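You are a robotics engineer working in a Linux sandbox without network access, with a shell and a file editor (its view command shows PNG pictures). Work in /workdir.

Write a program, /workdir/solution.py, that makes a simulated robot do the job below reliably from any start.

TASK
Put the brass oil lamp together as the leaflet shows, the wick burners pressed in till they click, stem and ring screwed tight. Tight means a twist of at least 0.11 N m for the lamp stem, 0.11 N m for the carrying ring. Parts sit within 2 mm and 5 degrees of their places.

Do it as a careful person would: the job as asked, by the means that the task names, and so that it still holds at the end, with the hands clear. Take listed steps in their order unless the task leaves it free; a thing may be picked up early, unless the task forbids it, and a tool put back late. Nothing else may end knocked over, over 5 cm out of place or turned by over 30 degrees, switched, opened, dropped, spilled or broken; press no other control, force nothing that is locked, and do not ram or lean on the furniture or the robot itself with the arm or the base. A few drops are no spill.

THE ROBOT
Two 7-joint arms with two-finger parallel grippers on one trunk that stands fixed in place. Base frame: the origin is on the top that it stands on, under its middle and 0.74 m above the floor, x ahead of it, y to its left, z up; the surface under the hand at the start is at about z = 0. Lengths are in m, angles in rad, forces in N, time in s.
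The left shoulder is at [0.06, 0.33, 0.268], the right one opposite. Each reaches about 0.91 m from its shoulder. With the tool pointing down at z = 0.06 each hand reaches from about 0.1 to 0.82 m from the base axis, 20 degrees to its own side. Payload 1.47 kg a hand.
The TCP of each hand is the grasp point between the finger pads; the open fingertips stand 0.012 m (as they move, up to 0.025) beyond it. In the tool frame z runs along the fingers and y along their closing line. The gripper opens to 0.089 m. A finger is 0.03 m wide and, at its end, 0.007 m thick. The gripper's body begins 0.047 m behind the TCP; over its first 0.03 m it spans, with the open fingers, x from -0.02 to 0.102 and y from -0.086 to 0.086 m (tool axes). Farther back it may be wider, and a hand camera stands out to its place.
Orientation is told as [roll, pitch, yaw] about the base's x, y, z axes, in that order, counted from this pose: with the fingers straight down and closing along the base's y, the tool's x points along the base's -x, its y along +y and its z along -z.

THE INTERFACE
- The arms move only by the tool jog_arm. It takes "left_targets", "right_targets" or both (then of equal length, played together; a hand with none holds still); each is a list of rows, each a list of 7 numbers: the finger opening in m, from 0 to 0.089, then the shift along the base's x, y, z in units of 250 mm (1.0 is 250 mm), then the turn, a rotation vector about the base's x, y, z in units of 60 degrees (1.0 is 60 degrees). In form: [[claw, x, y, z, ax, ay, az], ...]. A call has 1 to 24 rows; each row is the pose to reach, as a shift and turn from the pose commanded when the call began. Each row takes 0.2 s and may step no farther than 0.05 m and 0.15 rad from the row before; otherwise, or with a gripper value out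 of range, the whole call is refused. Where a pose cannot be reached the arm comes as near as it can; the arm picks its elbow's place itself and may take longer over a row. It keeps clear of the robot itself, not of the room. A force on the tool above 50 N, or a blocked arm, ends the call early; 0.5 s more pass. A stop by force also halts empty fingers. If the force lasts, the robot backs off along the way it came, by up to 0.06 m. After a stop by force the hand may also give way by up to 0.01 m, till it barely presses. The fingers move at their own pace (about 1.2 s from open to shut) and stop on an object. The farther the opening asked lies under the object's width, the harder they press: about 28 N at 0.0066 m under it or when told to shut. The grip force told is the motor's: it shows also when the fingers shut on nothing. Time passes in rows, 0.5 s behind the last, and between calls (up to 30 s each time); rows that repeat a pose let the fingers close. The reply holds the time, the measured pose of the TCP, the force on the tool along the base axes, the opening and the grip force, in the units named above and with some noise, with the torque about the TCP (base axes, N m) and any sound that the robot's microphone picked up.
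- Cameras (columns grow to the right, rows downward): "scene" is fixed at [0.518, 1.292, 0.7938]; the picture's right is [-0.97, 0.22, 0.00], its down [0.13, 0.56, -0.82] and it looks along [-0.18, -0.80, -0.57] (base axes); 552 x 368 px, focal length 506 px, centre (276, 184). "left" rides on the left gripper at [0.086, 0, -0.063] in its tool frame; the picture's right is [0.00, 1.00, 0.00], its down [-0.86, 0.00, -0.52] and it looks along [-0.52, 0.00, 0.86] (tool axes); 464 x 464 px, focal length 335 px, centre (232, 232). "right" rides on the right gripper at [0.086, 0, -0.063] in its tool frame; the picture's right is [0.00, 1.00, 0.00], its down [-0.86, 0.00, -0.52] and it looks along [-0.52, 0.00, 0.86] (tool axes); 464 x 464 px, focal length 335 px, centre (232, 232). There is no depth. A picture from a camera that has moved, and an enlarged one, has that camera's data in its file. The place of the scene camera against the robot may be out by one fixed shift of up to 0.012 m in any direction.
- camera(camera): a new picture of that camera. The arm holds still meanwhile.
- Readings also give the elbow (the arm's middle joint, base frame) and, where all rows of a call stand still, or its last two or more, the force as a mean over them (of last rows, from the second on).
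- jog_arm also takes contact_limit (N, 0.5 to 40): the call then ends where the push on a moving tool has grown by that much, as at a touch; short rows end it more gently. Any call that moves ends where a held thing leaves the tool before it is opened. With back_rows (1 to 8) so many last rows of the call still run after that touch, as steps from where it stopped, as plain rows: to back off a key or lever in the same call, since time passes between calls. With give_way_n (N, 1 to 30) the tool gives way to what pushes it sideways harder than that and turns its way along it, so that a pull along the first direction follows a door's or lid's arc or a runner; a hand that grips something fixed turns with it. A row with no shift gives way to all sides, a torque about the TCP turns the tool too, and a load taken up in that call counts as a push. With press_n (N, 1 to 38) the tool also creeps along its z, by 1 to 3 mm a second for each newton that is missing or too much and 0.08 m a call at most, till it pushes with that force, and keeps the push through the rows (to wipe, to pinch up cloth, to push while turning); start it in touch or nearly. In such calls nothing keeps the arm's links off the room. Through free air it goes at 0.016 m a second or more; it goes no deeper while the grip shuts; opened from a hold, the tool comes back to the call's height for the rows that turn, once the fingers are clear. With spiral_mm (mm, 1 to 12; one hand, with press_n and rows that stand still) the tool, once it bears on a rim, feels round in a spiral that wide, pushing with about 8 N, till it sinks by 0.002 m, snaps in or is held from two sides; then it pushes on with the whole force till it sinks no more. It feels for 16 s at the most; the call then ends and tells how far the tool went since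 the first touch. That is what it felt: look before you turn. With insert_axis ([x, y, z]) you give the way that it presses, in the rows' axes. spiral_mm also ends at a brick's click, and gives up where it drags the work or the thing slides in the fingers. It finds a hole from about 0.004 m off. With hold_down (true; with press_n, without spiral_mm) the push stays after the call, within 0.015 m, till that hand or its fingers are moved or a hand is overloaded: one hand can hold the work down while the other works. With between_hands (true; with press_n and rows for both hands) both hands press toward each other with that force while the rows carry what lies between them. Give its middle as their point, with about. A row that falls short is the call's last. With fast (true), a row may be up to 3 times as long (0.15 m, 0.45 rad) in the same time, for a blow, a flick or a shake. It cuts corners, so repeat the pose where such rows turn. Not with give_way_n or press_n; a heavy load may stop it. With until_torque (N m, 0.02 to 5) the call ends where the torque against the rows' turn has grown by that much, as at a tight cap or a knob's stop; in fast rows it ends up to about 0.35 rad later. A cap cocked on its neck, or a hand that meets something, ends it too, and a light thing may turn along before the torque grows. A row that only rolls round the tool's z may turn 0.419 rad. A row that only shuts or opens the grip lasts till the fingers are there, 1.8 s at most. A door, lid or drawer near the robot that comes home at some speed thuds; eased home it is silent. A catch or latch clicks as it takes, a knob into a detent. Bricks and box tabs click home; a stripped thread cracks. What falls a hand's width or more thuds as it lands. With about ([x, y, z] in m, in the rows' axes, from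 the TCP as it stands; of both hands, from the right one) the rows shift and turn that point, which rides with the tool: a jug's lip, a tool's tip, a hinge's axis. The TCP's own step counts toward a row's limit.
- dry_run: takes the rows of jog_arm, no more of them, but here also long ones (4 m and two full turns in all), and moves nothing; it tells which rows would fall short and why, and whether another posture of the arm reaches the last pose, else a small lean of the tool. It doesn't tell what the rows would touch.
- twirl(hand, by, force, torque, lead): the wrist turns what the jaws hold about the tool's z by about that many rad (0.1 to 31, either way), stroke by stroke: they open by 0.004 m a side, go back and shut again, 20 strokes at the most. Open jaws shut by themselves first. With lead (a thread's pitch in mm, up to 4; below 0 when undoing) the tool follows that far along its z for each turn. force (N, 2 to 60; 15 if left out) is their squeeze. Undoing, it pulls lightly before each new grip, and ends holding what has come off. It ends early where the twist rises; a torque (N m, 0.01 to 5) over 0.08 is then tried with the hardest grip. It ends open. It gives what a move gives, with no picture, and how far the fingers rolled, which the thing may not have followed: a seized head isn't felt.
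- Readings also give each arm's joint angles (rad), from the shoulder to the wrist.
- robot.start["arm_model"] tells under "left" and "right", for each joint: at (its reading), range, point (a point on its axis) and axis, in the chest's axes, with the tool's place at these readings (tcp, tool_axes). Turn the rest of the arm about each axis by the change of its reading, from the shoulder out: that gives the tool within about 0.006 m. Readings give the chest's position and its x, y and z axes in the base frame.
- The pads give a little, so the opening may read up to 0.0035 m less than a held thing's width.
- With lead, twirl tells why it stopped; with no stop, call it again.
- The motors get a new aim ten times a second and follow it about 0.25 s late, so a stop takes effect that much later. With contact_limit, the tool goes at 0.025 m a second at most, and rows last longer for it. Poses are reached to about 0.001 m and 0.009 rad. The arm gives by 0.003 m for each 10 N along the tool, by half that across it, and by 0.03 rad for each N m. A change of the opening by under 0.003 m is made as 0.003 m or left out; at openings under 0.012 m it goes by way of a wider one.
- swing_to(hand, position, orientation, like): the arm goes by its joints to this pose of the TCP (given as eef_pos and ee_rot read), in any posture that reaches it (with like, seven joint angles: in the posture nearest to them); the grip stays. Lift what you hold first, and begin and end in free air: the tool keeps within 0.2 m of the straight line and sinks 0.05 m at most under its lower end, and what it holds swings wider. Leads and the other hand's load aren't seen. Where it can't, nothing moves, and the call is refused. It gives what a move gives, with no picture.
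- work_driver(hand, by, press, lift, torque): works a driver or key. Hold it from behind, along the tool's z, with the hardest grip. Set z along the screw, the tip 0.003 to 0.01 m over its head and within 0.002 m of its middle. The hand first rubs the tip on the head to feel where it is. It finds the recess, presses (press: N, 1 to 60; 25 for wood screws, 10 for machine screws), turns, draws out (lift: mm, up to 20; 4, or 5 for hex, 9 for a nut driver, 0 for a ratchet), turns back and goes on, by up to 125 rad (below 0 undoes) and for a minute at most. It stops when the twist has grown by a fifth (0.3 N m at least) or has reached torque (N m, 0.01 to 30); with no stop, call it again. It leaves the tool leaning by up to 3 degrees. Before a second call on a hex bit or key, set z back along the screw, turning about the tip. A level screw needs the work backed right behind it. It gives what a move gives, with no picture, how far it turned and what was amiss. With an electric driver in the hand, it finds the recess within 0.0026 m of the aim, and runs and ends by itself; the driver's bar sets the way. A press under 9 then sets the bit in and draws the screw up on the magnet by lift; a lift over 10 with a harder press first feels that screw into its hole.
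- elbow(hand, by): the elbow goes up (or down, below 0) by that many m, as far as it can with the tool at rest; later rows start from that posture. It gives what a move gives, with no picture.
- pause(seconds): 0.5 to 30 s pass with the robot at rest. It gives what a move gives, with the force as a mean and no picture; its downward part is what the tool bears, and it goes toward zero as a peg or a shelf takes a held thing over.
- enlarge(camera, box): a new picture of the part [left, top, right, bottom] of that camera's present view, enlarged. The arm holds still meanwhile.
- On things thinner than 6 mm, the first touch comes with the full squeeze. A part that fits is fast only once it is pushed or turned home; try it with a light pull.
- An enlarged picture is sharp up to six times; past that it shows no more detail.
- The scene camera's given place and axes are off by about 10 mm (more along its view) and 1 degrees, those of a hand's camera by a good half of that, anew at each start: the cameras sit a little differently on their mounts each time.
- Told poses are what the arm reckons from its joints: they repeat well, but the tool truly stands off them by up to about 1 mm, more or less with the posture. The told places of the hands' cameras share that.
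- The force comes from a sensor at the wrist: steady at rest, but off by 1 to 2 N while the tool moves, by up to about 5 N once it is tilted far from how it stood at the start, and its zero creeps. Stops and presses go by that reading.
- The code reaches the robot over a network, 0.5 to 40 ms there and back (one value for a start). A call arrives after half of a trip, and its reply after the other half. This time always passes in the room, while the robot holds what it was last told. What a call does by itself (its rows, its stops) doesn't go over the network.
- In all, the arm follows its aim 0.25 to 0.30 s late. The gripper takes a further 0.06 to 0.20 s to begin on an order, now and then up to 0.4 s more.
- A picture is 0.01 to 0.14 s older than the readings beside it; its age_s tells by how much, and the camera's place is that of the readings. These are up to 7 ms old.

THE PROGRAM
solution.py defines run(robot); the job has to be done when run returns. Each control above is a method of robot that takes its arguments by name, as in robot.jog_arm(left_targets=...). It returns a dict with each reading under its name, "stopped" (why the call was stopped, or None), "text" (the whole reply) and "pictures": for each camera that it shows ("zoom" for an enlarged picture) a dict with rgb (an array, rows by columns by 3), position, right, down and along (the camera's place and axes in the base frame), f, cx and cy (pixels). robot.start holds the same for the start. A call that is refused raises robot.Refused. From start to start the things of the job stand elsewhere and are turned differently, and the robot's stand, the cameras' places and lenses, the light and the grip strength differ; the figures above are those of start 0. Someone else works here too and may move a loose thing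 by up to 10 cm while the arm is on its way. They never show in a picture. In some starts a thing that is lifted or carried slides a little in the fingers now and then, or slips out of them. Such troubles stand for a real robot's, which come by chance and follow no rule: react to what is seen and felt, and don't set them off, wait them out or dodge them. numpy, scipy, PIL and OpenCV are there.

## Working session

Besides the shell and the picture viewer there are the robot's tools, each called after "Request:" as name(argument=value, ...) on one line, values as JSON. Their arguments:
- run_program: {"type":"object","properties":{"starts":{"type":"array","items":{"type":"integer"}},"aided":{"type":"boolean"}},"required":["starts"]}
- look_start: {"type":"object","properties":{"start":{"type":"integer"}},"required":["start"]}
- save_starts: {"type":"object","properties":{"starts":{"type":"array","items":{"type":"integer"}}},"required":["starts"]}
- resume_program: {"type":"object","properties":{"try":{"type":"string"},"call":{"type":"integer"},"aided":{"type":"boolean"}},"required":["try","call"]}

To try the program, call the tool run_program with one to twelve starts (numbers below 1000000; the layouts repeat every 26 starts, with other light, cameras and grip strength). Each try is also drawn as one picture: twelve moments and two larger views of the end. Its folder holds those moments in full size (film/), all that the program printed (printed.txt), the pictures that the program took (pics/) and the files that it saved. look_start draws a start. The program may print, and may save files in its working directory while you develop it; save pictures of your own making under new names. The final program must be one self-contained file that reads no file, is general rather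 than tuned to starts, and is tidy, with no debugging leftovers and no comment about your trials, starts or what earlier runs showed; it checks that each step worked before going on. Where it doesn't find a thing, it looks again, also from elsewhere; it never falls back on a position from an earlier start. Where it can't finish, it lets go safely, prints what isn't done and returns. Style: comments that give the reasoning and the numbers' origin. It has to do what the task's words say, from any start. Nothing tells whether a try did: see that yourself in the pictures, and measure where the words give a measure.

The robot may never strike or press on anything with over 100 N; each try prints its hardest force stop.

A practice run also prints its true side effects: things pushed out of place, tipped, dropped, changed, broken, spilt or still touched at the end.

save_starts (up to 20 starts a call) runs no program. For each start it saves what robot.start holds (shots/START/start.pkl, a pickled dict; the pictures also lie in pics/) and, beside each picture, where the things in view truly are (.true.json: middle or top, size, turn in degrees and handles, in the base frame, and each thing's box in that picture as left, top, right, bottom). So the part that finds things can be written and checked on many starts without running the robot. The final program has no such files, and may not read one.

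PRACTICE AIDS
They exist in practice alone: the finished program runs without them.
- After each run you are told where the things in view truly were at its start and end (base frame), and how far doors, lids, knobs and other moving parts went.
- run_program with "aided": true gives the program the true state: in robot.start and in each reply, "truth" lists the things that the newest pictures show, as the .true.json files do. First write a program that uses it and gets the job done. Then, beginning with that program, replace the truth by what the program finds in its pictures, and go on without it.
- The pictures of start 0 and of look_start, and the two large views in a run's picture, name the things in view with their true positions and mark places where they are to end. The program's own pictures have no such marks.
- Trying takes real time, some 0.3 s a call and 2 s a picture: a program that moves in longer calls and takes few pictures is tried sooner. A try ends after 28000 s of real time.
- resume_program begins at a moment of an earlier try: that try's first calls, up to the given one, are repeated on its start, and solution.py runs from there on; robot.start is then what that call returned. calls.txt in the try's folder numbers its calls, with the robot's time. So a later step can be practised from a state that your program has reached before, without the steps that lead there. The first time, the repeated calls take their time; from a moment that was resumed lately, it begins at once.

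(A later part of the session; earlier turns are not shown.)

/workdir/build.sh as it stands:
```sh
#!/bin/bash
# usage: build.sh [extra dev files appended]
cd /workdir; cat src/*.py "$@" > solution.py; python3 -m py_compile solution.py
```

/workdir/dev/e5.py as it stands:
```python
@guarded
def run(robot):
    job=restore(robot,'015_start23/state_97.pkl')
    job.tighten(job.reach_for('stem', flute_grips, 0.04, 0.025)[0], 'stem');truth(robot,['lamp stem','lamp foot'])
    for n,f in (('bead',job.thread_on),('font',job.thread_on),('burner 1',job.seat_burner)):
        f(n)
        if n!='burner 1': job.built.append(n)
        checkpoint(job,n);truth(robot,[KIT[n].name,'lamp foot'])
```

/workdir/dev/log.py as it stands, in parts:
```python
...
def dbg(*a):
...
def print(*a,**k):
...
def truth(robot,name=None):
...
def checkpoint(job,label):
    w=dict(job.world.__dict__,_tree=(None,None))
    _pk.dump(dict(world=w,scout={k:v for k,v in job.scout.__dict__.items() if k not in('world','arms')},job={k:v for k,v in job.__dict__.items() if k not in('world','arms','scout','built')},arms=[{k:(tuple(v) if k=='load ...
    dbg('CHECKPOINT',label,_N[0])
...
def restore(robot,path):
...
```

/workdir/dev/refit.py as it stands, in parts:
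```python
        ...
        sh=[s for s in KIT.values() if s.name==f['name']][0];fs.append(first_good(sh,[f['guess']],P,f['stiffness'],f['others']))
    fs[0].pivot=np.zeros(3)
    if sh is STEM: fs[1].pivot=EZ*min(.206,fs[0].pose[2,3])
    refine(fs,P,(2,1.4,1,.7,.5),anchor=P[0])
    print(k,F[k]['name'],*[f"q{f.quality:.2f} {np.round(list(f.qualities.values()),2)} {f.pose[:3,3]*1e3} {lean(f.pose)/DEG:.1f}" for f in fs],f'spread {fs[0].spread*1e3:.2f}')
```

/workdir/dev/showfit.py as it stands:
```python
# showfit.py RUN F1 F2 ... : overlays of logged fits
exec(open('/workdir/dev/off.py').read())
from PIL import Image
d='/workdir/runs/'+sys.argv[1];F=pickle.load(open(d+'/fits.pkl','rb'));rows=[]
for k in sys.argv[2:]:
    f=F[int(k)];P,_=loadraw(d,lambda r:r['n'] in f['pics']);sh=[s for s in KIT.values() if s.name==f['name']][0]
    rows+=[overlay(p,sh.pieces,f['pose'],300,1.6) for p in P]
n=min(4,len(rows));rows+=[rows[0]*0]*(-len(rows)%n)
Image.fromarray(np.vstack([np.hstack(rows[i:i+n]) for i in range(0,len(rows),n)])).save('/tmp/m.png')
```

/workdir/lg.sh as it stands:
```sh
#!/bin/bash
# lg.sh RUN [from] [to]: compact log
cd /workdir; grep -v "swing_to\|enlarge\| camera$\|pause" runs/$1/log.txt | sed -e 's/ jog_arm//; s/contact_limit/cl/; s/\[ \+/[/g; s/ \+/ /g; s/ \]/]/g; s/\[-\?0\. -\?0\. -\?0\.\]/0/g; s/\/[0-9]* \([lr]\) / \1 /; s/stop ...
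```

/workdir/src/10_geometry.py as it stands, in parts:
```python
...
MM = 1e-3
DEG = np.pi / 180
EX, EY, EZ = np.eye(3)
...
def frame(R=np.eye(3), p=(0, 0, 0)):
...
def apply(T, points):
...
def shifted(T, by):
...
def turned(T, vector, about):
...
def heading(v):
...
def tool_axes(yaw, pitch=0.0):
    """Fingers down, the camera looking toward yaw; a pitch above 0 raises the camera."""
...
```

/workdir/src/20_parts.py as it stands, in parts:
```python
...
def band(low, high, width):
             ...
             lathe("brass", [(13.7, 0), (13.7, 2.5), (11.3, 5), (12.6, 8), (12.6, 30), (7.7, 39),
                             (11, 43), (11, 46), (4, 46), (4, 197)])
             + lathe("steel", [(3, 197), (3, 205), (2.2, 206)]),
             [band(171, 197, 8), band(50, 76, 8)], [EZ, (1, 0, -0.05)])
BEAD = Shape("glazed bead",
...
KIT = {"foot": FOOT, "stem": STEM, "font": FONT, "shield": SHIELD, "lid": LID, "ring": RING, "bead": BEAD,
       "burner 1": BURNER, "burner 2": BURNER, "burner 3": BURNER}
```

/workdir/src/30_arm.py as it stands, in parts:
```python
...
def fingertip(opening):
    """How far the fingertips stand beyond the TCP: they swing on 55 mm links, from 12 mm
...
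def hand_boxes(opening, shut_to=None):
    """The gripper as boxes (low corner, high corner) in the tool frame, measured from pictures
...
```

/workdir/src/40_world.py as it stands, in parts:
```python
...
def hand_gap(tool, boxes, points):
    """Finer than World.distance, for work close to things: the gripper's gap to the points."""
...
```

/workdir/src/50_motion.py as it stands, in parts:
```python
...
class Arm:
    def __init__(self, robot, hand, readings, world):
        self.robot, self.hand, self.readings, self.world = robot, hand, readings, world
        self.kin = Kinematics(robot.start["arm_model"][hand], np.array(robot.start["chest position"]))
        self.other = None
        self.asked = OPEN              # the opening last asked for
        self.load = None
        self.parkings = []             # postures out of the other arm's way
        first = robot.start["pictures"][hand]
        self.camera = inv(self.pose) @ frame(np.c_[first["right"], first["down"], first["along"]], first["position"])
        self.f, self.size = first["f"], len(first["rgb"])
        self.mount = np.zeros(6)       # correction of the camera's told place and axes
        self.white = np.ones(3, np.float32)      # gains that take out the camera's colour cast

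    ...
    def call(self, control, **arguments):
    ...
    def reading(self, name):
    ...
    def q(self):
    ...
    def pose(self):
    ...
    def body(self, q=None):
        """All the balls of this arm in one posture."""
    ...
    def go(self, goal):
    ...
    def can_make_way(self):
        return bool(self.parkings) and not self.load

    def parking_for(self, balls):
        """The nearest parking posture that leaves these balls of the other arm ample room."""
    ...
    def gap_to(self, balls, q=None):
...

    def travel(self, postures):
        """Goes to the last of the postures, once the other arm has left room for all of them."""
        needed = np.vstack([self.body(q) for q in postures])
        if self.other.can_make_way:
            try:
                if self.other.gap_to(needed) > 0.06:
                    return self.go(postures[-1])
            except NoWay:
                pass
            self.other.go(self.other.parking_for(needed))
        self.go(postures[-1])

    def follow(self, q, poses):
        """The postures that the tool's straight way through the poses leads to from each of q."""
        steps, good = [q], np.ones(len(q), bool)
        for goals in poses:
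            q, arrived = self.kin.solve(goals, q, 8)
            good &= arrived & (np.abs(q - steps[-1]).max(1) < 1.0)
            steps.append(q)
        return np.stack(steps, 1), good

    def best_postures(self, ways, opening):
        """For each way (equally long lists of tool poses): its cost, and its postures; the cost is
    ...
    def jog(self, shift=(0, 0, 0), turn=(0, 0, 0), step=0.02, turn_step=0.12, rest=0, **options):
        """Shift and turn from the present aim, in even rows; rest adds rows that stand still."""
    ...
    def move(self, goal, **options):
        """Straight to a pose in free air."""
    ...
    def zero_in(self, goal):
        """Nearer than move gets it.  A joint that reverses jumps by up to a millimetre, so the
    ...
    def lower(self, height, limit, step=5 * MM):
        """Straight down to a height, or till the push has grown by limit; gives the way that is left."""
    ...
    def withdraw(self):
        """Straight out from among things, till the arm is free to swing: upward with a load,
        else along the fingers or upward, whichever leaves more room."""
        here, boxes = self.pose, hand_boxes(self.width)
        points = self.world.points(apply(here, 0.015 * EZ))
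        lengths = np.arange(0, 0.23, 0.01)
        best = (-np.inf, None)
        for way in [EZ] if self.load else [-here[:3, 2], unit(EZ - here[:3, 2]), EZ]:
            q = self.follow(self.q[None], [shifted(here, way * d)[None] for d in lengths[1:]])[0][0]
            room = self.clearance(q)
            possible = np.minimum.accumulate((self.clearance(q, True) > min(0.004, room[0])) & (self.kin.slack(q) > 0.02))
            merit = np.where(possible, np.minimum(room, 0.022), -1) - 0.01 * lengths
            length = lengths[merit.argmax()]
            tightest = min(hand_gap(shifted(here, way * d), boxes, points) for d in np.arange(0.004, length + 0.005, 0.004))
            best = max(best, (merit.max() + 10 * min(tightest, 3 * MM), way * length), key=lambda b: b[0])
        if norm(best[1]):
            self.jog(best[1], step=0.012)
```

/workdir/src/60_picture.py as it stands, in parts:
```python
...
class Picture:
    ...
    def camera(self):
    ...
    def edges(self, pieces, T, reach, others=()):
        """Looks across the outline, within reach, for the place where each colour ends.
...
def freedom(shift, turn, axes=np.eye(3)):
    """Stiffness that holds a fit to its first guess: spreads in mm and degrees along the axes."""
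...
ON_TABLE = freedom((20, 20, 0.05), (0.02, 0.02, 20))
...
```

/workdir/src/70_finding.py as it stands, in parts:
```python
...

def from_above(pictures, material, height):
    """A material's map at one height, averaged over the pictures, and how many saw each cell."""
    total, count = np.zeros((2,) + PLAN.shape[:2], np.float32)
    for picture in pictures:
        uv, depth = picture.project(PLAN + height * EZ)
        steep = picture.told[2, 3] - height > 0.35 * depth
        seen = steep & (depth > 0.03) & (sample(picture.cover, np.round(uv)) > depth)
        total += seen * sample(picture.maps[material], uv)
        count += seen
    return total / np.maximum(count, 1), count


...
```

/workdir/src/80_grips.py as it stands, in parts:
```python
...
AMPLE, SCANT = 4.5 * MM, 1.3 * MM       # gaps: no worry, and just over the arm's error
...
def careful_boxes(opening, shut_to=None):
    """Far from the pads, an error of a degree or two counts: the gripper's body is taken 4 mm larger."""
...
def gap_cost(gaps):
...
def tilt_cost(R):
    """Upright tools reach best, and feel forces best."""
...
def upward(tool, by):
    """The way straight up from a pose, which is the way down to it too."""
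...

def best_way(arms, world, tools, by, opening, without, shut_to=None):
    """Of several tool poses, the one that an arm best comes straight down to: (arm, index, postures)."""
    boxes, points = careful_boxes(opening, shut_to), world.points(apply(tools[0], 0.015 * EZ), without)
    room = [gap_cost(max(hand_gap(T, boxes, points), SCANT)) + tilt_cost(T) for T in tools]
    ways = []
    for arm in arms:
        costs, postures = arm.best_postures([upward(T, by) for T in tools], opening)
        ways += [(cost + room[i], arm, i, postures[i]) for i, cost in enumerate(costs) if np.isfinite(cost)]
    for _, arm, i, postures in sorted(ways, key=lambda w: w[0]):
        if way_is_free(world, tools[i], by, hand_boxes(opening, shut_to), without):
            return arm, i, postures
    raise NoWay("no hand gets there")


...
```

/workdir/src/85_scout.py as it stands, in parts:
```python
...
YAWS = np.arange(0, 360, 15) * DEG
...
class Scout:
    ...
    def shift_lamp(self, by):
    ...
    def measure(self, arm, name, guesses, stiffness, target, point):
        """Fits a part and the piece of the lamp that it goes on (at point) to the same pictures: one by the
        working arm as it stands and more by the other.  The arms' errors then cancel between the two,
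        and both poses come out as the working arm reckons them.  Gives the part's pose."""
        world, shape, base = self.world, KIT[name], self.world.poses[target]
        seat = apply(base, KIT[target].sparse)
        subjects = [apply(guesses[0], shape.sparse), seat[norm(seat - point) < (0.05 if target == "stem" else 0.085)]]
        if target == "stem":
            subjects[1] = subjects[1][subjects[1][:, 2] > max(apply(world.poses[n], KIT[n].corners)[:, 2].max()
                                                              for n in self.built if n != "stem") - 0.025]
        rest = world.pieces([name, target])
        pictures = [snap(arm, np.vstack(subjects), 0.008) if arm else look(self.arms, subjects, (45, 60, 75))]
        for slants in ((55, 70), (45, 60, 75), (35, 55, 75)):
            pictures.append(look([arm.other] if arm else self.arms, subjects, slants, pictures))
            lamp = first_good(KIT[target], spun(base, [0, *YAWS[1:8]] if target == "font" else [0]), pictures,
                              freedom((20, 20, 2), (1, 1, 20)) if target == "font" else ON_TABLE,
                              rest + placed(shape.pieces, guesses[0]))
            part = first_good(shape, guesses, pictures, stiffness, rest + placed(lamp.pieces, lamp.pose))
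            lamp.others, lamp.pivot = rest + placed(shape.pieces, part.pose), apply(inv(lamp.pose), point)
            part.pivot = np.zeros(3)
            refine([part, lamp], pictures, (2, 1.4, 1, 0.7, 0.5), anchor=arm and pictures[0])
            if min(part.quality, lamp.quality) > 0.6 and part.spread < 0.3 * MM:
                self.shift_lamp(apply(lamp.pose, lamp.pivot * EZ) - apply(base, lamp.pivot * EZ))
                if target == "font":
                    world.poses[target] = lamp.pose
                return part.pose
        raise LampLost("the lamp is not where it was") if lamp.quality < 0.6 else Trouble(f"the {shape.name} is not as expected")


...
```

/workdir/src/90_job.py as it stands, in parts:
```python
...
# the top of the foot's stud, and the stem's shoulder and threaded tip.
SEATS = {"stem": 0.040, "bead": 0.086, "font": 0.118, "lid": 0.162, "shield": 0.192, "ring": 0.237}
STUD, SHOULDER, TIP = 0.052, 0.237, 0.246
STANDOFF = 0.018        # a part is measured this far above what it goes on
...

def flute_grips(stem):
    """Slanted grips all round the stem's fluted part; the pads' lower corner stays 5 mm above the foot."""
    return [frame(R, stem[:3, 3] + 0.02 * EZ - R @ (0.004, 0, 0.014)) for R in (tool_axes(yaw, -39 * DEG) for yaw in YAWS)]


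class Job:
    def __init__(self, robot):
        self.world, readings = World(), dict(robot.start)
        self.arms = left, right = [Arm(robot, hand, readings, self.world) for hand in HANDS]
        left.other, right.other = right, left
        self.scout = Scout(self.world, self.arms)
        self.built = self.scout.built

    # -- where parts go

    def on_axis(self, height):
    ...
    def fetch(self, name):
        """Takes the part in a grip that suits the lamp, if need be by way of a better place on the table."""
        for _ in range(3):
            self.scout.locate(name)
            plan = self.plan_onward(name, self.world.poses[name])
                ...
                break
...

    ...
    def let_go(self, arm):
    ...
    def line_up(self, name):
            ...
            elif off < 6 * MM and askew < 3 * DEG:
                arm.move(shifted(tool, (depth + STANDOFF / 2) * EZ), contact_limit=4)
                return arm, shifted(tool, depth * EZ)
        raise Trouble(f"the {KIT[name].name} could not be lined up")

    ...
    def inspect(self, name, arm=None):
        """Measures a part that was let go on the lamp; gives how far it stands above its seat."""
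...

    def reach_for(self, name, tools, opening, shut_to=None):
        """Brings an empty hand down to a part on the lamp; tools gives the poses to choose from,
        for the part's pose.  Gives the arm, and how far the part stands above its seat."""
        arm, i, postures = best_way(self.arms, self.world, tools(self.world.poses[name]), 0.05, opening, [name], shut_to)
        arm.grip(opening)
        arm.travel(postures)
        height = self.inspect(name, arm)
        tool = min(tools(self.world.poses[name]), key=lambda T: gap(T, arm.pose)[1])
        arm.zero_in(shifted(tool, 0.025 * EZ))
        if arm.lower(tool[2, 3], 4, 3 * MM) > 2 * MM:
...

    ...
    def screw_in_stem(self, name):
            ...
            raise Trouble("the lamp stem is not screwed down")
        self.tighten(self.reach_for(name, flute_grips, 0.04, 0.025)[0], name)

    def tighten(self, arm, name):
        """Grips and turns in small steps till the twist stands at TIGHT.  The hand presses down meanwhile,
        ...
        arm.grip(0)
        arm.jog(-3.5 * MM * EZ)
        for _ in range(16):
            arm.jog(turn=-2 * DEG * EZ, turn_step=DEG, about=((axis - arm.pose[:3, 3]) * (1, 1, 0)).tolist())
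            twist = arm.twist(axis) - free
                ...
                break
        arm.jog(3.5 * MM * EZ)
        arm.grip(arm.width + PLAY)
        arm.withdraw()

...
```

View /tmp/m.png

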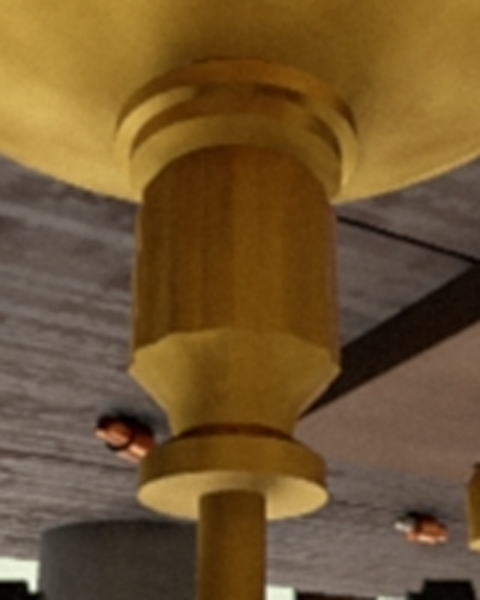

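```bash
cd /workdir && export OMP_NUM_THREADS=1 OPENBLAS_NUM_THREADS=1; sed -i 's/(2,1.4,1,.7,.5)/(4,3,2,2,1.4,1,.7,.5)/' dev/refit.py; python3 dev/refit.py 016_start23 9 11; cat > /tmp/v.py <<'EOF'
sys=__import__('sys');sys.argv=['','016_start23','11']
exec(open('/workdir/dev/refit.py').read())
f=fs[1]
for p in P:
    pts,out,off,pl=p.edges(f.pieces,f.pose,.003,f.others)
    if len(pts):
        s=np.sign(out@p.camera[:3,0]);print(p.raw['n'],p.f,p.camera[:3,3],len(pts),[(np.round(np.polyfit(pts[s==k,2]-.237,off[s==k],1)*[57,1e3],2),pts[s==k,2].min().round(3),pts[s==k,2].max().round(3)) for k in(-1,1)])
EOF
python3 /tmp/v.py
```

```text
9 oil font q0.87 [0.85 0.88 0.87] [385.55 148.7  263.58] 0.4 q0.94 [0.93 0.94] [385.14 149.18  40.13] 0.0 spread 0.42
11 oil font q0.89 [0.85 0.87 0.88 0.97] [385.61 148.7  263.71] 0.4 q0.72 [0.79 0.94 0.44] [386.06 149.41  40.13] 0.0 spread 0.21
11 oil font q0.89 [0.85 0.87 0.88 0.97] [385.61 148.7  263.71] 0.4 q0.72 [0.79 0.94 0.44] [386.06 149.41  40.13] 0.0 spread 0.21
223 744.3 [0.56 0.28 0.34] 106 [(array([-1.17, -1.65]), np.float64(0.178), np.float64(0.237)), (array([-0.88,  0.15]), np.float64(0.178), np.float64(0.237))]
225 755.2 [0.4  0.39 0.32] 109 [(array([-0.7 , -0.66]), np.float64(0.179), np.float64(0.237)), (array([-0.78, -0.2 ]), np.float64(0.179), np.float64(0.237))]
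227 737.3 [0.21 0.33 0.32] 113 [(array([-0.8 ,  0.09]), np.float64(0.173), np.float64(0.237)), (array([-0.75, -1.03]), np.float64(0.173), np.float64(0.237))]
```

```bash
cd /workdir && export OMP_NUM_THREADS=1 OPENBLAS_NUM_THREADS=1; sed -i "s/^    fs\[0\].pivot=np.zeros(3)/    fs[0].pivot=np.zeros(3)\n    if sh is not FONT: fs[1].stiffness=freedom((20,20,2),(.2,.2,20))/" dev/refit.py; python3 dev/refit.py 016_start23; python3 dev/showfit.py 016_start23 10
```

```text
1 lamp stem q0.95 [0.94 0.96] [385.71 148.05  40.42] 0.1 q1.00 [0.99 1.  ] [385.93 148.29   0.51] 0.1 spread 0.16
3 glazed bead q0.77 [0.81 0.69] [384.72 149.38 263.16] 0.3 q0.95 [0.98 0.94] [385.56 150.16  37.59] 0.1 spread 0.12
5 glazed bead q0.95 [1.  0.9] [385.92 149.15  86.11] 0.0 q0.97 [1.   0.96] [385.98 148.95  39.79] 0.0 spread 0.10
7 oil font q0.87 [0.85 0.88] [385.61 148.7  263.51] 0.4 q1.00 [1.] [388.63 151.55  37.89] 0.0 spread 2.30
9 oil font q0.86 [0.85 0.88 0.86] [385.56 148.7  263.59] 0.4 q0.91 [0.82 0.99] [386.   149.11  37.35] 0.1 spread 0.33
11 oil font q0.89 [0.85 0.88 0.88 0.96] [385.61 148.71 263.74] 0.4 q0.85 [0.84 0.98 0.72] [386.3  149.22  36.32] 0.1 spread 0.17
```

View /tmp/m.png

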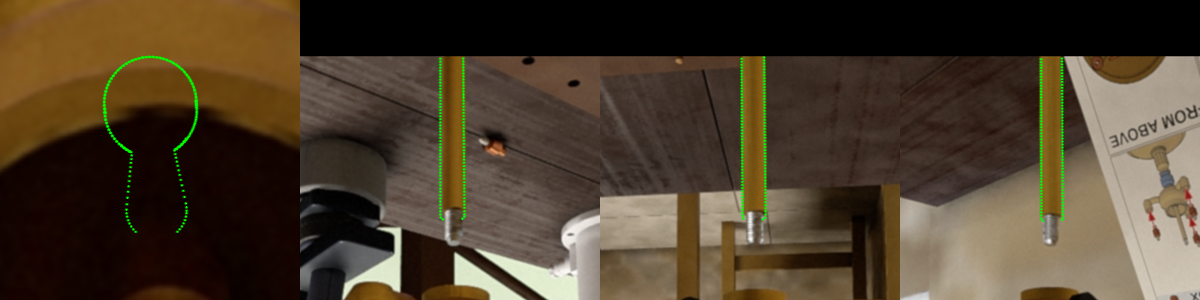

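```bash
cd /workdir && python3 - <<'EOF'
def sub(p,*pairs):
    s=open(p).read()
    for a,b in zip(pairs[::2],pairs[1::2]):
        assert s.count(a)==1,(p,a,s.count(a))
        s=s.replace(a,b)
    open(p,'w').write(s)
import inspect
open('dev/ed.py','w').write('''def sub(p,*pairs):
    import glob
    p=glob.glob('/workdir/src/'+p+'*')[0] if p.isdigit() else p
    s=open(p).read()
    for a,b in zip(pairs[::2],pairs[1::2]):
        if isinstance(a,tuple):
            i=s.index(a[0]);j=s.index(a[1],i) if a[1] else len(s);s=s[:i]+b+s[j:];continue
        assert s.count(a)==1,(p,a,s.count(a))
        s=s.replace(a,b)
    open(p,'w').write(s)
''')
exec(open('dev/ed.py').read())
sub('20','(4, 46), (4, 197)]','(4, 46), (4, 194)]','[(3, 197), (3, 205)','[(3, 194), (3, 205)','band(171, 197, 8)','band(168, 194, 8)')
sub('85','freedom((20, 20, 2), (1, 1, 20)) if target == "font" else ON_TABLE,','freedom((20, 20, 1.5), (1, 1, 20) if target == "font" else 0.05),',
'(2, 1.4, 1, 0.7, 0.5)','(4, 3, 2, 2, 1.4, 1, 0.7, 0.5)',
('            if min(part.quality, lamp.quality) > 0.6','        raise LampLost'),
'''            if min(part.quality, lamp.quality) > 0.6 and part.spread < 0.13 * MM * len(pictures):
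                by = apply(lamp.pose, lamp.pivot * EZ) - apply(base, lamp.pivot * EZ)
                self.shift_lamp(by)
                if target == "font":
                    world.poses[target] = shifted(lamp.pose, -by * EZ)
                return shifted(part.pose, -by * EZ)
''')
sub('50',('    def travel(self','    def follow('),'''    def sweep(self, postures):
        return np.vstack([self.body(q) for q in postures])

    def make_room(self, postures):
        """Has the other arm leave, if it is in the way of any of these postures."""
        needed = self.sweep(postures)
        if self.other.can_make_way and self.other.gap_to(needed) < 0.04:
            self.other.go(self.other.parking_for(needed))

    def travel(self, postures):
        """Goes to the last of the postures, once there is room for all of them."""
        self.make_room(postures)
        try:
            self.go(postures[-1])
        except NoWay:
            if not self.other.can_make_way:
                raise
            self.other.go(self.other.parking_for(self.sweep(postures)))
            self.go(postures[-1])

    def postures_along(self, poses):
        return self.follow(self.q[None], [T[None] for T in poses])[0][0]

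''',"q = self.follow(self.q[None], [shifted(here, way * d)[None] for d in lengths[1:]])[0][0]","q = self.postures_along([shifted(here, way * d) for d in lengths[1:]])")
sub('80',('def best_way(','    for _, arm, i, postures in sorted(ways'),'''def best_way(arms, world, tools, by, opening, without, shut_to=None, stroke=()):
    """Of several tool poses, the one that an arm best comes straight down to, and from which it can
    make the motions of the stroke: (arm, index, postures)."""
    boxes, points = careful_boxes(opening, shut_to), world.points(apply(tools[0], 0.015 * EZ), without)
    paths = [[motion @ T for motion in stroke[::-1]] + upward(T, by) for T in tools]
    gaps = [min(hand_gap(T, boxes, points) for T in path[:-2]) for path in paths]
    room = [gap_cost(max(g, SCANT)) + tilt_cost(T) + 100 * (g <= 0) for g, T in zip(gaps, tools)]
    ways = []
    for arm in arms:
        costs, postures = arm.best_postures(paths, opening)
        ways += [(cost + room[i], arm, i, postures[i]) for i, cost in enumerate(costs) if np.isfinite(cost)]
''')
sub('90','"ring": 0.237','"ring": 0.234','0.052, 0.237, 0.246','0.052, 0.234, 0.246',
'''                arm.move(shifted(tool, (depth + STANDOFF / 2) * EZ), contact_limit=4)
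''','''                arm.make_room(arm.postures_along(upward(tool, depth)[::-1]))
                arm.move(shifted(tool, (depth + STANDOFF / 2) * EZ), contact_limit=4)
''',
'def reach_for(self, name, tools, opening, shut_to=None):','def reach_for(self, name, tools, opening, shut_to=None, stroke=()):',
'''tools(self.world.poses[name]), 0.05, opening, [name], shut_to)''','''tools(self.world.poses[name]), 0.05,
                                    opening, [name], shut_to, stroke)''',
'''        arm.zero_in(shifted(tool, 0.025 * EZ))''','''        arm.make_room(postures)
        arm.zero_in(shifted(tool, 0.025 * EZ))''',
'''        for _ in range(3):
            if arm.call("twirl", hand=arm.hand, by=31, force=15, torque=0.06, lead=1.25)''','''        arm.make_room(rolled(arm.q))
        for _ in range(3):
            if arm.call("twirl", hand=arm.hand, by=31, force=20, torque=0.06, lead=1.25)''',
'''self.tighten(self.reach_for(name, flute_grips, 0.04, 0.025)[0], name)''','''self.tighten_stem(name)

    def tighten_stem(self, name):
        stroke = [turned(np.eye(4), -a * DEG * EZ, self.on_axis(0)) for a in (12, 24, 36, 48)]
        self.tighten(self.reach_for(name, flute_grips, 0.04, 0.025, stroke)[0], name)''',
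'arm.jog(-3.5 * MM * EZ)','arm.jog(-1.8 * MM * EZ)','turn=-2 * DEG * EZ, turn_step=DEG','turn=-3 * DEG * EZ, turn_step=1.5 * DEG',
'        arm.jog(3.5 * MM * EZ)\n','',
'''def flute_grips(''','''def rolled(q):
    """The posture with the wrist turned every way."""
    return [np.r_[q[:6], a] for a in np.arange(-3, 3, 0.5)]


def flute_grips(''')
EOF
sed -i "s/job.tighten(job.reach_for('stem', flute_grips, 0.04, 0.025)\[0\], 'stem')/job.tighten_stem('stem')/" dev/e5.py; ./build.sh dev/log.py dev/e5.py
```

```text
(no output)
```

Request:
resume_program(try="015_start23", call=97, aided=true)

```text
start 23: the program ran to its end; ended at 522 s after 167 calls; force stops 0; side effects: lamp burner is still touched; picture: runs/017_start23/film.png
truly, at the start (base frame, m): lamp foot middle [0.386, 0.149, 0.026], turned 76.0 degrees; glazed bead middle [0.263, 0.272, 0.016], turned -81.0 degrees; oil font middle [0.316, -0.045, 0.041], turned 91.0 degrees; font lid middle [0.174, 0.182, 0.015], turned -72.0 degrees; light shield middle [0.399, 0.289, 0.02], turned -117.0 degrees; lamp stem middle [0.31, 0.485, 0.113], turned -90.0 degrees; wick burner middle [0.178, 0.078, 0.007], turned 55.0 degrees; wick burner middle [0.444, 0.029, 0.007], turned 58.0 degrees; wick burner middle [0.124, -0.091, 0.007], turned -102.0 degrees; carrying ring middle [0.417, -0.082, 0.006], turned -13.0 degrees; leaflet middle [0.601, 0.223, 0.133], turned -94.0 degrees
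truly, at the end (base frame, m): lamp foot middle [0.386, 0.149, 0.026], turned 76.0 degrees; glazed bead middle [0.387, 0.148, 0.102], turned -168.0 degrees; oil font middle [0.398, 0.155, 0.144], turned 120.0 degrees; font lid middle [0.174, 0.182, 0.015], turned -72.0 degrees; light shield middle [0.399, 0.289, 0.02], turned -117.0 degrees; lamp stem middle [0.386, 0.149, 0.143], turned -140.0 degrees; wick burner middle [0.178, 0.078, 0.007], turned 55.0 degrees; wick burner middle [0.387, 0.094, 0.162], turned -60.0 degrees; wick burner middle [0.124, -0.091, 0.007], turned -102.0 degrees; carrying ring middle [0.417, -0.082, 0.006], turned -13.0 degrees; leaflet middle [0.601, 0.223, 0.133], turned -94.0 degrees
```

```bash
cd /workdir && ./lg.sh 017_start23 | grep -v "^  F\|about=\[.*xx" | awk '/CHECKPOINT bead/{f=1} f||/about/' | sed 's/about=[^]]*\]//; s/; the commanded.*//' | cut -c1-170
```

```text
#109 t284 l 2x w0.000 0 [-0. -0. -3.]  -> [387.6 153.1 73.6] F [3. 0.4 4.7] M [0. 0.18 0.06] w26.0/28N
#111 t286 l 2x w0.000 0 [-0. -0. -3.]  -> [387.9 153. 73.6] F [2.9 0.2 5.1] M [-0.01 0.16 0.08] w26.0/28N
#113 t288 l 2x w0.000 0 [-0. -0. -3.]  -> [388.1 152.9 73.7] F [2.9 -0.2 5.2] M [0.03 0.16 0.13] w26.0/28N
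#115 t290 l 2x w0.000 0 [-0. -0. -3.]  -> [388.3 152.8 73.6] F [2.8 -0.2 5.4] M [-0.03 0.14 0.15] w26.0/28N
#117 t292 l 2x w0.000 0 [-0. -0. -3.]  -> [388.5 152.7 73.6] F [3. 0. 5.] M [-0.05 0.16 0.18] w26.0/28N
#119 t294 l 2x w0.000 0 [-0. -0. -3.]  -> [388.7 152.5 73.5] F [2.5 0.2 5.] M [-0.01 0.1 0.2] w26.0/28N
#121 t296 l 2x w0.000 0 [-0. -0. -3.]  -> [388.9 152.4 73.5] F [2.2 0.1 5.5] M [-0.01 0.14 0.19] w26.0/28N
CHECKPOINT bead 183
TRUTH [('lamp foot', [0.386, 0.149, 0.026], 76.0, 0), ('glazed bead', [0.387, 0.148, 0.102], -168.0, 0)]
 :: recognise font q0.86 [0.92 0.79] [301.8 -45.2 16.] lean0.0 yaw91.3 [0s]
 :: plan_transfer font c1.1 l w58 pitch -30>-30 roll -0 [-9. 14.] [5s]
#192 t412 l 2x w0.072 0 0 -> [209.2 542.3 408.] F [0.4 0. 0.] M [-0.01 0.07 0.01] w71.6/0N
#195 t420 l 1x w0.072 [-1.6 -2.7 -16.6] [0.1 -0. 0.] -> [294.5 -57.6 105.2] F [0.1 -0.7 -0.2] M [0.09 0.01 0.04] w71.6/0N
#197 t421 l 2x w0.072 [1.3 -0.2 -21.6] [0.1 -0. 0.1] cl=6 -> [296.7 -58. 83.6] F [-0.1 -0.4 -0.4] M [0.07 -0.02 0.01] w71.6/0N
#199 t424 l 6x w0.072 [-0. -0. -29.3] 0 cl=4 -> [296.3 -57.8 54.3] F [-0.1 -0.6 -0.4] M [0.1 -0.03 0.02] w71.6/0N
#200 t425 l 4x w0.072 [-0. -0. -5.7] 0 cl=4 -> [295.9 -57.8 47.9] F [-0.2 -0.4 -0.4] M [0.06 -0.04 0.] w71.6/0N
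#202 t428 l 2x w0.048 0 0 -> [295.8 -58. 48.3] F [-0.2 -0.5 -0.1] M [0.07 -0.04 0.03] w58.0/27N
#203 t429 l 1x w0.048 [0. 0. 20.] 0 cl=15 -> [296.3 -58.2 68.8] F [-0.1 -0.3 -2.9] M [0.03 -0.01 0.] w58.0/27N
#204 t430 l 3x w0.048 [0. 0. 50.] 0 -> [295.5 -57.7 118.4] F [-0.1 -0.4 -3.] M [0.05 -0.02 0.01] w58.0/27N
#209 t439 l 1x w0.048 [-0.1 -0.3 -17.5] [-0. 0.1 0.1] cl=6 -> [385.7 134. 296.7] F [-0.1 -0.5 -2.7] M [0.05 0. -0.01] w58.0/26N
 :: measure [385.8 149.7 263.6] lean0.3 yaw120.0 lamp [386.2 150.2 39.9] lean0.0 yaw164.4 [1s]
#217 t450 l 1x w0.048 [0.5 0.3 -9.] [0.4 -0.1 0.] cl=4 -> [386.7 134.6 288.] F [0.1 -0.4 -3.] M [0.06 0.01 0.01] w58.0/27N
#218 t451 l 1x w0.048 [-0.6 -0.3 -7.] [0. -0.4 0.] cl=4 -> [385.9 134.1 281.1] F [-0.1 -0.5 -2.8] M [0.05 -0.01 0.] w58.0/26N
#219 t455 l 17x w0.048 [-0. -0. -20.1] 0 cl=3.5 -> [386.1 134.2 260.6] F [-0.2 -0.3 -3.] M [0.05 -0.02 0.] w58.0/27N
#220 t460 l 22x w0.048 [-0. -0. -106.6] 0 cl=8 -> [386.4 134.2 154.1] F [0.1 -0.4 -2.9] M [0.05 0.01 0.01] w58.0/27N
#221 t462 l 7x w0.048 [-0. -0. -5.1] 0 cl=2.5 -> [385.8 134.1 150.3] F [-0.1 -0.6 -1.3] M [0.1 0.01 0.] w58.0/27N stopped in row 7 (left hand): CONTACT
#222 t463 l 2x w0.065 0 0 -> [385.8 134.1 150.2] F [-0.1 -0.5 -0.7] M [0.11 0. 0.] w65.3/0N
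#223 t465 l 5x w0.065 [-0.3 -30.5 51.7] 0 -> [385.6 103.7 202.3] F [-0.2 -0.5 -0.6] M [0.1 -0.02 -0.01] w65.3/0N
 :: measure [386.4 148.9 117.4] lean0.2 yaw119.9 lamp [386.5 149.2 39.9] lean0.0 yaw164.4 [3s]
 :: inspect -0.6 mm high [3s]
CHECKPOINT font 228
TRUTH [('lamp foot', [0.386, 0.149, 0.026], 76.0, 0), ('oil font', [0.398, 0.155, 0.143], 120.0, 0)]
 :: recognise burner 1 q0.95 [1. 0.91] [452.8 43.4 7.] lean90.0 yaw-121.8 [0s]
 :: plan_transfer burner 1 c2.3 r w14 pitch -0>-90 roll 0 [9. 21.] [8s]
#237 t491 r 2x w0.028 0 0 -> [449.9 -25.2 118.8] F [0. 0.1 -0.4] M [0. 0.02 0.01] w27.6/0N
#239 t494 r 1x w0.028 [0.9 1.1 -13.7] [0.1 -0.1 0.1] -> [439.4 21.8 84.1] F [0.3 0.3 -0.6] M [-0.05 0.06 0.02] w27.6/0N
#241 t496 r 2x w0.028 [-0.8 -0.8 -21.1] [0.1 -0. 0.] cl=6 -> [438.5 21.6 63.5] F [0.1 0.6 -0.7] M [-0.09 0.03 0.02] w27.6/0N
#243 t499 r 6x w0.028 [-0. -0. -29.7] 0 cl=4 -> [438.9 20.5 33.3] F [0.1 0.1 -0.3] M [-0.02 0.02 0.02] w27.6/0N
#244 t500 r 4x w0.028 [-0. -0. -5.3] 0 cl=4 -> [438.9 20.7 27.2] F [0.1 0.3 -0.6] M [-0.06 0.04 0.01] w27.6/0N
#246 t502 r 2x w0.004 0 0 -> [438.9 20.7 27.5] F [0. 0.4 -0.6] M [-0.07 0.01 0.01] w13.9/26N
#247 t504 r 1x w0.004 [0. 0. 20.] 0 cl=15 -> [438.7 20.7 48.3] F [0.4 0.2 -1.] M [-0.05 0.07 0.02] w13.9/26N
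#248 t505 r 3x w0.004 [0. 0. 50.] 0 -> [438.6 20.6 98.] F [0.1 0.4 -0.7] M [-0.06 0.02 0.01] w13.9/26N
#251 t510 r 1x w0.004 [-0.6 -0.3 -18.3] [0.2 0. -0.] cl=6 -> [396.6 76. 198.] F [-0.7 -0.7 -1.] M [0.09 0.06 -0.13] w13.9/26N
 :: measure [386.2 94.4 170.9] lean0.5 yaw119.9 lamp [386. 149.1 117.4] lean0.0 yaw119.8 [1s]
#255 t514 r 1x w0.004 [-0.2 -0.1 -6.8] [-0.1 0.5 0.2] cl=4 -> [395.6 75.3 191.] F [-0.6 -0.5 -1.1] M [0.11 0.08 -0.1] w13.9/25N
#256 t515 r 1x w0.004 [0.8 0.5 -6.5] [-0. 0.5 0.1] cl=4 -> [396.6 76.3 185.4] F [-0.5 -0.5 -1.2] M [0.12 0.08 -0.09] w13.9/25N
#257 t516 r 1x w0.004 [-0.1 -0.2 -0.] 0 -> [396.4 76.2 185.4] F [-0.6 -0.7 -1.1] M [0.1 0.08 -0.11] w13.9/26N
#258 t517 r 1x w0.004 [0. -0.2 -0.] 0 -> [396.4 76.2 185.4] F [-0.6 -0.5 -1.1] M [0.12 0.08 -0.09] w13.9/25N
#259 t518 r 1x w0.004 [0. -0.2 -0.] 0 -> [396.4 76.2 185.4] F [-0.6 -0.6 -1.1] M [0.1 0.07 -0.11] w13.9/26N
#260 t518 r 1x w0.004 [0. -0.2 -0.] 0 -> [396.4 76.2 185.4] F [-0.7 -0.5 -1.2] M [0.12 0.09 -0.11] w13.9/25N
#261 t522 r 13x w0.004 [-0. -0. -14.9] 0 cl=3.5 -> [396.9 75.8 171.8] F [-0.6 -0.4 0.1] M [0.16 0.09 -0.1] w13.9/26N stopped in row 13 (right hand): CONTACT
CHECKPOINT burner 1 261
TRUTH [('lamp foot', [0.386, 0.149, 0.026], 76.0, 0), ('wick burner', [0.178, 0.078, 0.007], 55.0, 90), ('wick burner', [0.387, 0.094, 0.162], -60.0, 1), ('wick burner', 
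```

```bash
cd /workdir && python3 - <<'EOF'
exec(open('dev/ed.py').read())
sub('90','''

class Job:''','''

def from_above(part, height, opening, yaws=YAWS):
    """Upright tools on the part's axis, with the fingertips at that height of the part."""
    return [frame(tool_axes(heading(part[:3, 0]) + yaw), part[:3, 3] + (height + fingertip(opening)) * EZ) for yaw in yaws]


class Job:'''.replace('from_above','upright_tools'))
EOF
cat > dev/e5.py <<'EOF'
@guarded
def run(robot):
    job=restore(robot,'017_start23/state_261.pkl');n='burner 1'
    arm=job.arms[1];job.let_go(arm);arm.withdraw();truth(robot,['wick burner','oil font'])
    arm,h=job.reach_for(n,lambda T:upright_tools(T,0.026,0.0095),0.0095);checkpoint(job,'over')
    arm.lower(arm.pose[2,3]-0.006,2,0.8*MM)
    for i in range(14):
        r=arm.jog(-MM*EZ,rest=2)
        if arm.reading('mean force')[2]>38 or r.get('heard'): break
    dbg(r.keys(),r.get('heard'))
    truth(robot,['wick burner','oil font','lamp foot'])
    arm.jog(0.03*EZ,step=0.004);arm.withdraw();job.inspect(n);job.built.append(n)
    for n,f in (('lid',job.thread_on),('shield',job.thread_on),('ring',job.screw_on_ring)):
        f(n)
        if n!='ring': job.built.append(n)
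        checkpoint(job,n);truth(robot,[KIT[n].name,'lamp foot'])
EOF
./build.sh dev/log.py dev/e5.py
```

```text
(no output)
```

Request:
resume_program(try="017_start23", call=261, aided=true)

```text
start 23: the program ran to its end; ended at 556 s after 18 calls; force stops 0; side effects: lamp stem is still touched; picture: runs/018_start23/film.png
truly, at the start (base frame, m): lamp foot middle [0.386, 0.149, 0.026], turned 76.0 degrees; glazed bead middle [0.263, 0.272, 0.016], turned -81.0 degrees; oil font middle [0.316, -0.045, 0.041], turned 91.0 degrees; font lid middle [0.174, 0.182, 0.015], turned -72.0 degrees; light shield middle [0.399, 0.289, 0.02], turned -117.0 degrees; lamp stem middle [0.31, 0.485, 0.113], turned -90.0 degrees; wick burner middle [0.178, 0.078, 0.007], turned 55.0 degrees; wick burner middle [0.444, 0.029, 0.007], turned 58.0 degrees; wick burner middle [0.124, -0.091, 0.007], turned -102.0 degrees; carrying ring middle [0.417, -0.082, 0.006], turned -13.0 degrees; leaflet middle [0.601, 0.223, 0.133], turned -94.0 degrees
truly, at the end (base frame, m): lamp foot middle [0.386, 0.149, 0.026], turned 76.0 degrees; glazed bead middle [0.387, 0.148, 0.102], turned -168.0 degrees; oil font middle [0.398, 0.156, 0.143], turned 120.0 degrees; font lid middle [0.174, 0.182, 0.015], turned -72.0 degrees; light shield middle [0.399, 0.289, 0.02], turned -117.0 degrees; lamp stem middle [0.386, 0.149, 0.143], turned -140.0 degrees; wick burner middle [0.386, 0.094, 0.163], turned -58.0 degrees; carrying ring middle [0.417, -0.082, 0.006], turned -13.0 degrees; leaflet middle [0.601, 0.223, 0.133], turned -94.0 degrees
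FAILED h>.Trouble: the left arm was stopped: stopped in row 15 (left hand): the force on the tool changed by as much as was asked; the commanded pose now lies on the row's line, as far along as the tool got
```

```bash
cd /workdir && ./lg.sh 018_start23 1 22| cut -c1-200
```

```text
#262 t523 r 2x w0.021 0 0 -> [397.1 75.8 171.8] F [-0.6 -0.5 -1.1] M [0.13 0.09 -0.1] w20.4/0N
#263 t524 r 4x w0.021 [14.3 -24.6 28.1] 0 -> [410.9 50.9 199.5] F [-0.7 -0.4 -1.3] M [0.15 0.1 -0.11] w20.4/0N
TRUTH [('oil font', [0.398, 0.156, 0.143], 120.0, 0), ('wick burner', [0.178, 0.078, 0.007], 55.0, 90), ('wick burner', [0.386, 0.094, 0.163], -58.0, 0), ('wick burner', [0.124, -0.091, 0.007], -102.0
#267 t527 l 2x w0.009 0 0 -> [272.4 131.8 260.4] F [0.4 0.1 0.] M [-0.03 0.04 -0.01] w8.9/0N
  F0 oil font q0.95 [0.99 0.92] [385.7 149.6 117.8] lean0.0 yaw120.3 moved [-0.3 0.4 0.4] [0.1 -0. 0.5] [0s]
  F1 wick burner q0.87 [0.88 0.85] [386.1 94.2 146.6] lean0.4 yaw122.8 moved [-0.4 -0.1 1.8] [0.1 -0.4 3.] [0s]
 :: measure [386.3 94. 145.7] lean0.2 yaw124.0 lamp [386. 149.1 117.4] lean0.0 yaw120.3 [1s]
 :: inspect 1.3 mm high [1s]
#279 t556 l 18x w0.009 [70.2 -281.3 -186.2] [0.1 -0.1 -6.1] cl=4 -> [370.9 154.1 262.1] F [-1.1 1.3 0.9] M [-0.03 -0.01 0.01] w8.9/0N stopped in row 15 (left hand): CONTACT; the commanded pose now lie
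Traceback (most recent call last):
 File "solution.py", line 2141, in run
 try: f(robot)
 ~^^^^^^^
 File "solution.py", line 2149, in run
 arm,h=job.reach_for(n,lambda T:upright_tools(T,0.026,0.0095),0.0095);checkpoint(job,'over')
 ~~~~~~~~~~~~~^^^^^^^^^^^^^^^^^^^^^^^^^^^^^^^^^^^^^^^^^^^^^^^^^
 File "solution.py", line 2008, in reach_for
 arm.zero_in(shifted(tool, 0.025 * EZ))
 ~~~~~~~~~~~^^^^^^^^^^^^^^^^^^^^^^^^^^^
 File "solution.py", line 743, in zero_in
 self.move(goal, cl=4)
 ~~~~~~~~~^^^^^^^^^^^^^^^^^^^^^^^
```

```bash
cd /workdir && python3 - <<'EOF'
exec(open('dev/ed.py').read())
sub('50','''        self.load = None
''','''        self.load = None
        self.at_work = False           # it stands at the lamp, and must not be sent away
''','return bool(self.parkings) and not self.load','return bool(self.parkings) and not self.load and not self.at_work',
'''        here, boxes = self.pose, hand_boxes(self.width)
''','''        self.at_work = False
        here, boxes = self.pose, hand_boxes(self.width)
''')
sub('90','''        height = self.inspect(name, arm)
''','''        arm.at_work = True
        height = self.inspect(name, arm)
''')
EOF
sed -i "s/'asked','load',/'asked','at_work','load',/" dev/log.py; ./build.sh dev/log.py dev/e5.py
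```

```text
(no output)
```

Request:
resume_program(try="017_start23", call=261, aided=true)

```text
start 23: the program ran to its end; ended at 697 s after 116 calls; force stops 0; side effects: lamp shade is still touched; picture: runs/019_start23/film.png
truly, at the start (base frame, m): lamp foot middle [0.386, 0.149, 0.026], turned 76.0 degrees; glazed bead middle [0.263, 0.272, 0.016], turned -81.0 degrees; oil font middle [0.316, -0.045, 0.041], turned 91.0 degrees; font lid middle [0.174, 0.182, 0.015], turned -72.0 degrees; light shield middle [0.399, 0.289, 0.02], turned -117.0 degrees; lamp stem middle [0.31, 0.485, 0.113], turned -90.0 degrees; wick burner middle [0.178, 0.078, 0.007], turned 55.0 degrees; wick burner middle [0.444, 0.029, 0.007], turned 58.0 degrees; wick burner middle [0.124, -0.091, 0.007], turned -102.0 degrees; carrying ring middle [0.417, -0.082, 0.006], turned -13.0 degrees; leaflet middle [0.601, 0.223, 0.133], turned -94.0 degrees
truly, at the end (base frame, m): lamp foot middle [0.386, 0.149, 0.026], turned 76.0 degrees; glazed bead middle [0.387, 0.148, 0.102], turned -168.0 degrees; oil font middle [0.398, 0.156, 0.143], turned 120.0 degrees; font lid middle [0.386, 0.149, 0.177], turned -98.0 degrees; light shield middle [0.385, 0.16, 0.288], turned 0.0 degrees; lamp stem middle [0.386, 0.149, 0.143], turned -140.0 degrees; wick burner middle [0.178, 0.078, 0.007], turned 55.0 degrees; wick burner middle [0.386, 0.094, 0.162], turned -58.0 degrees; wick burner middle [0.124, -0.091, 0.007], turned -102.0 degrees; carrying ring middle [0.417, -0.082, 0.006], turned -13.0 degrees; leaflet middle [0.601, 0.223, 0.133], turned -94.0 degrees
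FAILED  1769, in measure
    raise LampLost("the lamp is not where it was") if lamp.quality < 0.6 else Trouble(f"the {shape.name} is not as expected")
<run_path>.Trouble: the light shield is not as expected
```

```bash
cd /workdir && ./lg.sh 019_start23 9 200| sed 's/; the commanded.*//' | grep -v "F \[-\?[01]\.[0-9]\? -\?[01]\.[0-9]\? -\?[01]\.[0-9]\?\] .*N$" | grep -v "^ File\|\^\|dict_keys" | cut -c1-200;  python3 dev/showfit.py 019_start23 -1
```

```text
CHECKPOINT over 278
#279 t546 l 8x w0.009 [-0. -0. -6.] 0 cl=2 -> [386.2 93.9 192.7] F [-0.1 -0.2 0.7] M [-0.01 0.01 0.] w8.9/0N stopped in row 8 (left hand): CONTACT
#280 t548 l 3x w0.009 [-0. -0. -1.] 0 -> [386.2 93.9 192.6] F [0. -0.4 2.5] M [0. 0.02 0.] w8.9/0N
#281 t549 l 3x w0.009 [-0. -0. -1.] 0 -> [386.3 93.7 192.4] F [-0.2 0. 4.4] M [-0.01 0.01 0.] w9.2/0N
#282 t550 l 3x w0.009 [-0. -0. -1.] 0 -> [385.9 93.9 192.2] F [0.1 -0.6 6.3] M [-0.04 0.02 0.] w9.2/0N
#283 t551 l 3x w0.009 [-0. -0. -1.] 0 -> [386.1 93.4 192.] F [-0.3 0.1 8.1] M [0.01 0.03 0.01] w9.2/0N
#284 t552 l 3x w0.009 [-0. -0. -1.] 0 -> [386.2 93.3 192.] F [0. -0.1 8.] M [0.01 0.04 0.] w9.2/0N
#285 t553 l 3x w0.009 [-0. -0. -1.] 0 -> [386. 93.3 191.9] F [0.1 -0.1 10.] M [-0.03 0.03 0.] w9.2/0N
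#286 t554 l 3x w0.009 [-0. -0. -1.] 0 -> [386.2 93.4 191.8] F [-0.1 0. 12.] M [-0.04 0.02 0.] w9.2/0N
#287 t556 l 3x w0.009 [-0. -0. -1.] 0 -> [386.2 93.2 191.7] F [-0.3 0.3 13.7] M [-0.04 0.01 0.] w9.2/0N
#288 t557 l 3x w0.009 [-0. -0. -1.] 0 -> [386.2 93. 191.6] F [-0.3 0.7 15.7] M [-0.01 0.04 0.] w9.6/0N
#289 t558 l 3x w0.009 [-0. -0. -1.] 0 -> [386.5 92.8 191.4] F [-0.8 1. 17.5] M [0.02 0.05 0.] w9.6/1N
#290 t559 l 3x w0.009 [-0. -0. -1.] 0 -> [386.9 93.2 190.6] F [-0.8 1.7 18.1] M [0.03 0.05 0.01] w9.6/1N heard: snap
TRUTH [('lamp foot', [0.386, 0.149, 0.026], 76.0, 0), ('oil font', [0.398, 0.156, 0.144], 121.0, 1), ('wick burner', [0.387, 0.093, 0.16], -57.0, 2)]
  F2 oil font q0.94 [0.95 0.92] [386.1 149.8 117.7] lean0.5 yaw119.8 moved [0.2 0.5 0.2] [0.4 -0.1 -0.5] [0s]
  F3 wick burner q0.89 [0.94 0.84] [385.4 94.3 144.7] lean0.5 yaw94.0 moved [-0.7 0.1 -1.] [0.9 -0.1 -14.2] [0s]
 :: measure [385.8 94.6 144.1] lean0.6 yaw100.7 lamp [386.1 149.9 117.4] lean0.5 yaw119.7 [4s]
 :: inspect 0.1 mm high [4s]
 :: recognise lid q0.99 [1. 0.98] [173.6 181.6 -0.] lean0.0 yaw-108.6 [0s]
 :: plan_transfer lid c1.2 r w16 pitch 0>0 roll -0 [0. 21.] [6s]
  F4 lamp stem q0.93 [1. 0.91] [385. 148.9 41.5] lean0.0 yaw164.4 moved [-1. -1. 1.6] 0 [0s]
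  F5 font lid q0.95 [1. 0.89] [386.2 149.3 265.9] lean0.6 yaw-135.5 moved [0.1 0. -0.1] [0. -0.4 -0.6] [0s]
  F6 lamp stem q0.93 [1. 0.89 0.95] [385.7 148.7 41.4] lean0.0 yaw164.4 moved [-0.2 -1.3 1.5] 0 [0s]
  F7 font lid q0.90 [1. 0.88 0.76] [386.3 149.2 265.9] lean0.2 yaw-137.2 moved [0.3 -0.1 -0.1] [0.1 0. -2.3] [0s]
 :: measure [386. 149.4 264.7] lean0.3 yaw-132.7 lamp [385.2 149. 39.9] lean0.0 yaw164.4 [2s]
  F8 lamp stem q0.99 [0.97 1.] [385.8 148.8 41.5] lean0.0 yaw164.4 moved [0.6 -0.2 1.7] 0 [0s]
  F9 font lid q0.95 [1. 0.9] [385.8 149. 163.] lean0.5 yaw-135.5 moved [0.3 -0.3 1.9] [0.3 0.1 -2.8] [0s]
 :: measure [385.3 149. 161.] lean0.5 yaw-134.8 lamp [384.9 148.7 39.9] lean0.0 yaw164.4 [3s]
 :: inspect -1.0 mm high [3s]
CHECKPOINT lid 342
TRUTH [('lamp foot', [0.386, 0.149, 0.026], 76.0, 0), ('font lid', [0.386, 0.149, 0.177], -98.0, 0)]
 :: recognise shield q0.99 [1. 0.99] [377.7 299.1 31.4] lean90.0 yaw-116.9 [0s]
 :: plan_transfer shield c1.3 l w18 pitch -23>67 roll -0 [-8. 8.] [2s]
  F10 lamp stem q0.97 [0.97] [388.7 150.1 40.] lean0.0 yaw164.4 moved [3.7 1.4 0.1] 0 [0s]
  F11 light shield q0.99 [0.99 0.99] [385.2 149.5 263.7] lean0.1 yaw-0.1 moved [0.4 0.4 -0.2] [0.1 0.1 0.1] [0s]
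  F12 lamp stem q0.97 [0.97 0.96] [388.5 150.1 40.] lean0.0 yaw164.4 moved [3.6 1.3 0.1] 0 [0s]
  F13 light shield q0.98 [0.99 0.99 0.98] [385.3 149.4 263.8] lean0.2 yaw-0.1 moved [0.6 0.4 -0.1] [0.1 0.1 0.1] [0s]
  F14 lamp stem q0.96 [0.96 0.96 0.96] [388.5 150.1 40.1] lean0.0 yaw164.4 moved [3.6 1.3 0.2] 0 [0s]
  F15 light shield q0.98 [0.99 0.99 0.98 0.97] [385.4 149.4 263.9] lean0.2 yaw-0.1 moved [0.7 0.4 -0.1] [0.1 0.1 0.1] [0s]
Traceback (most recent call last):
<run_path>.Trouble: the light shield is not as expected
```

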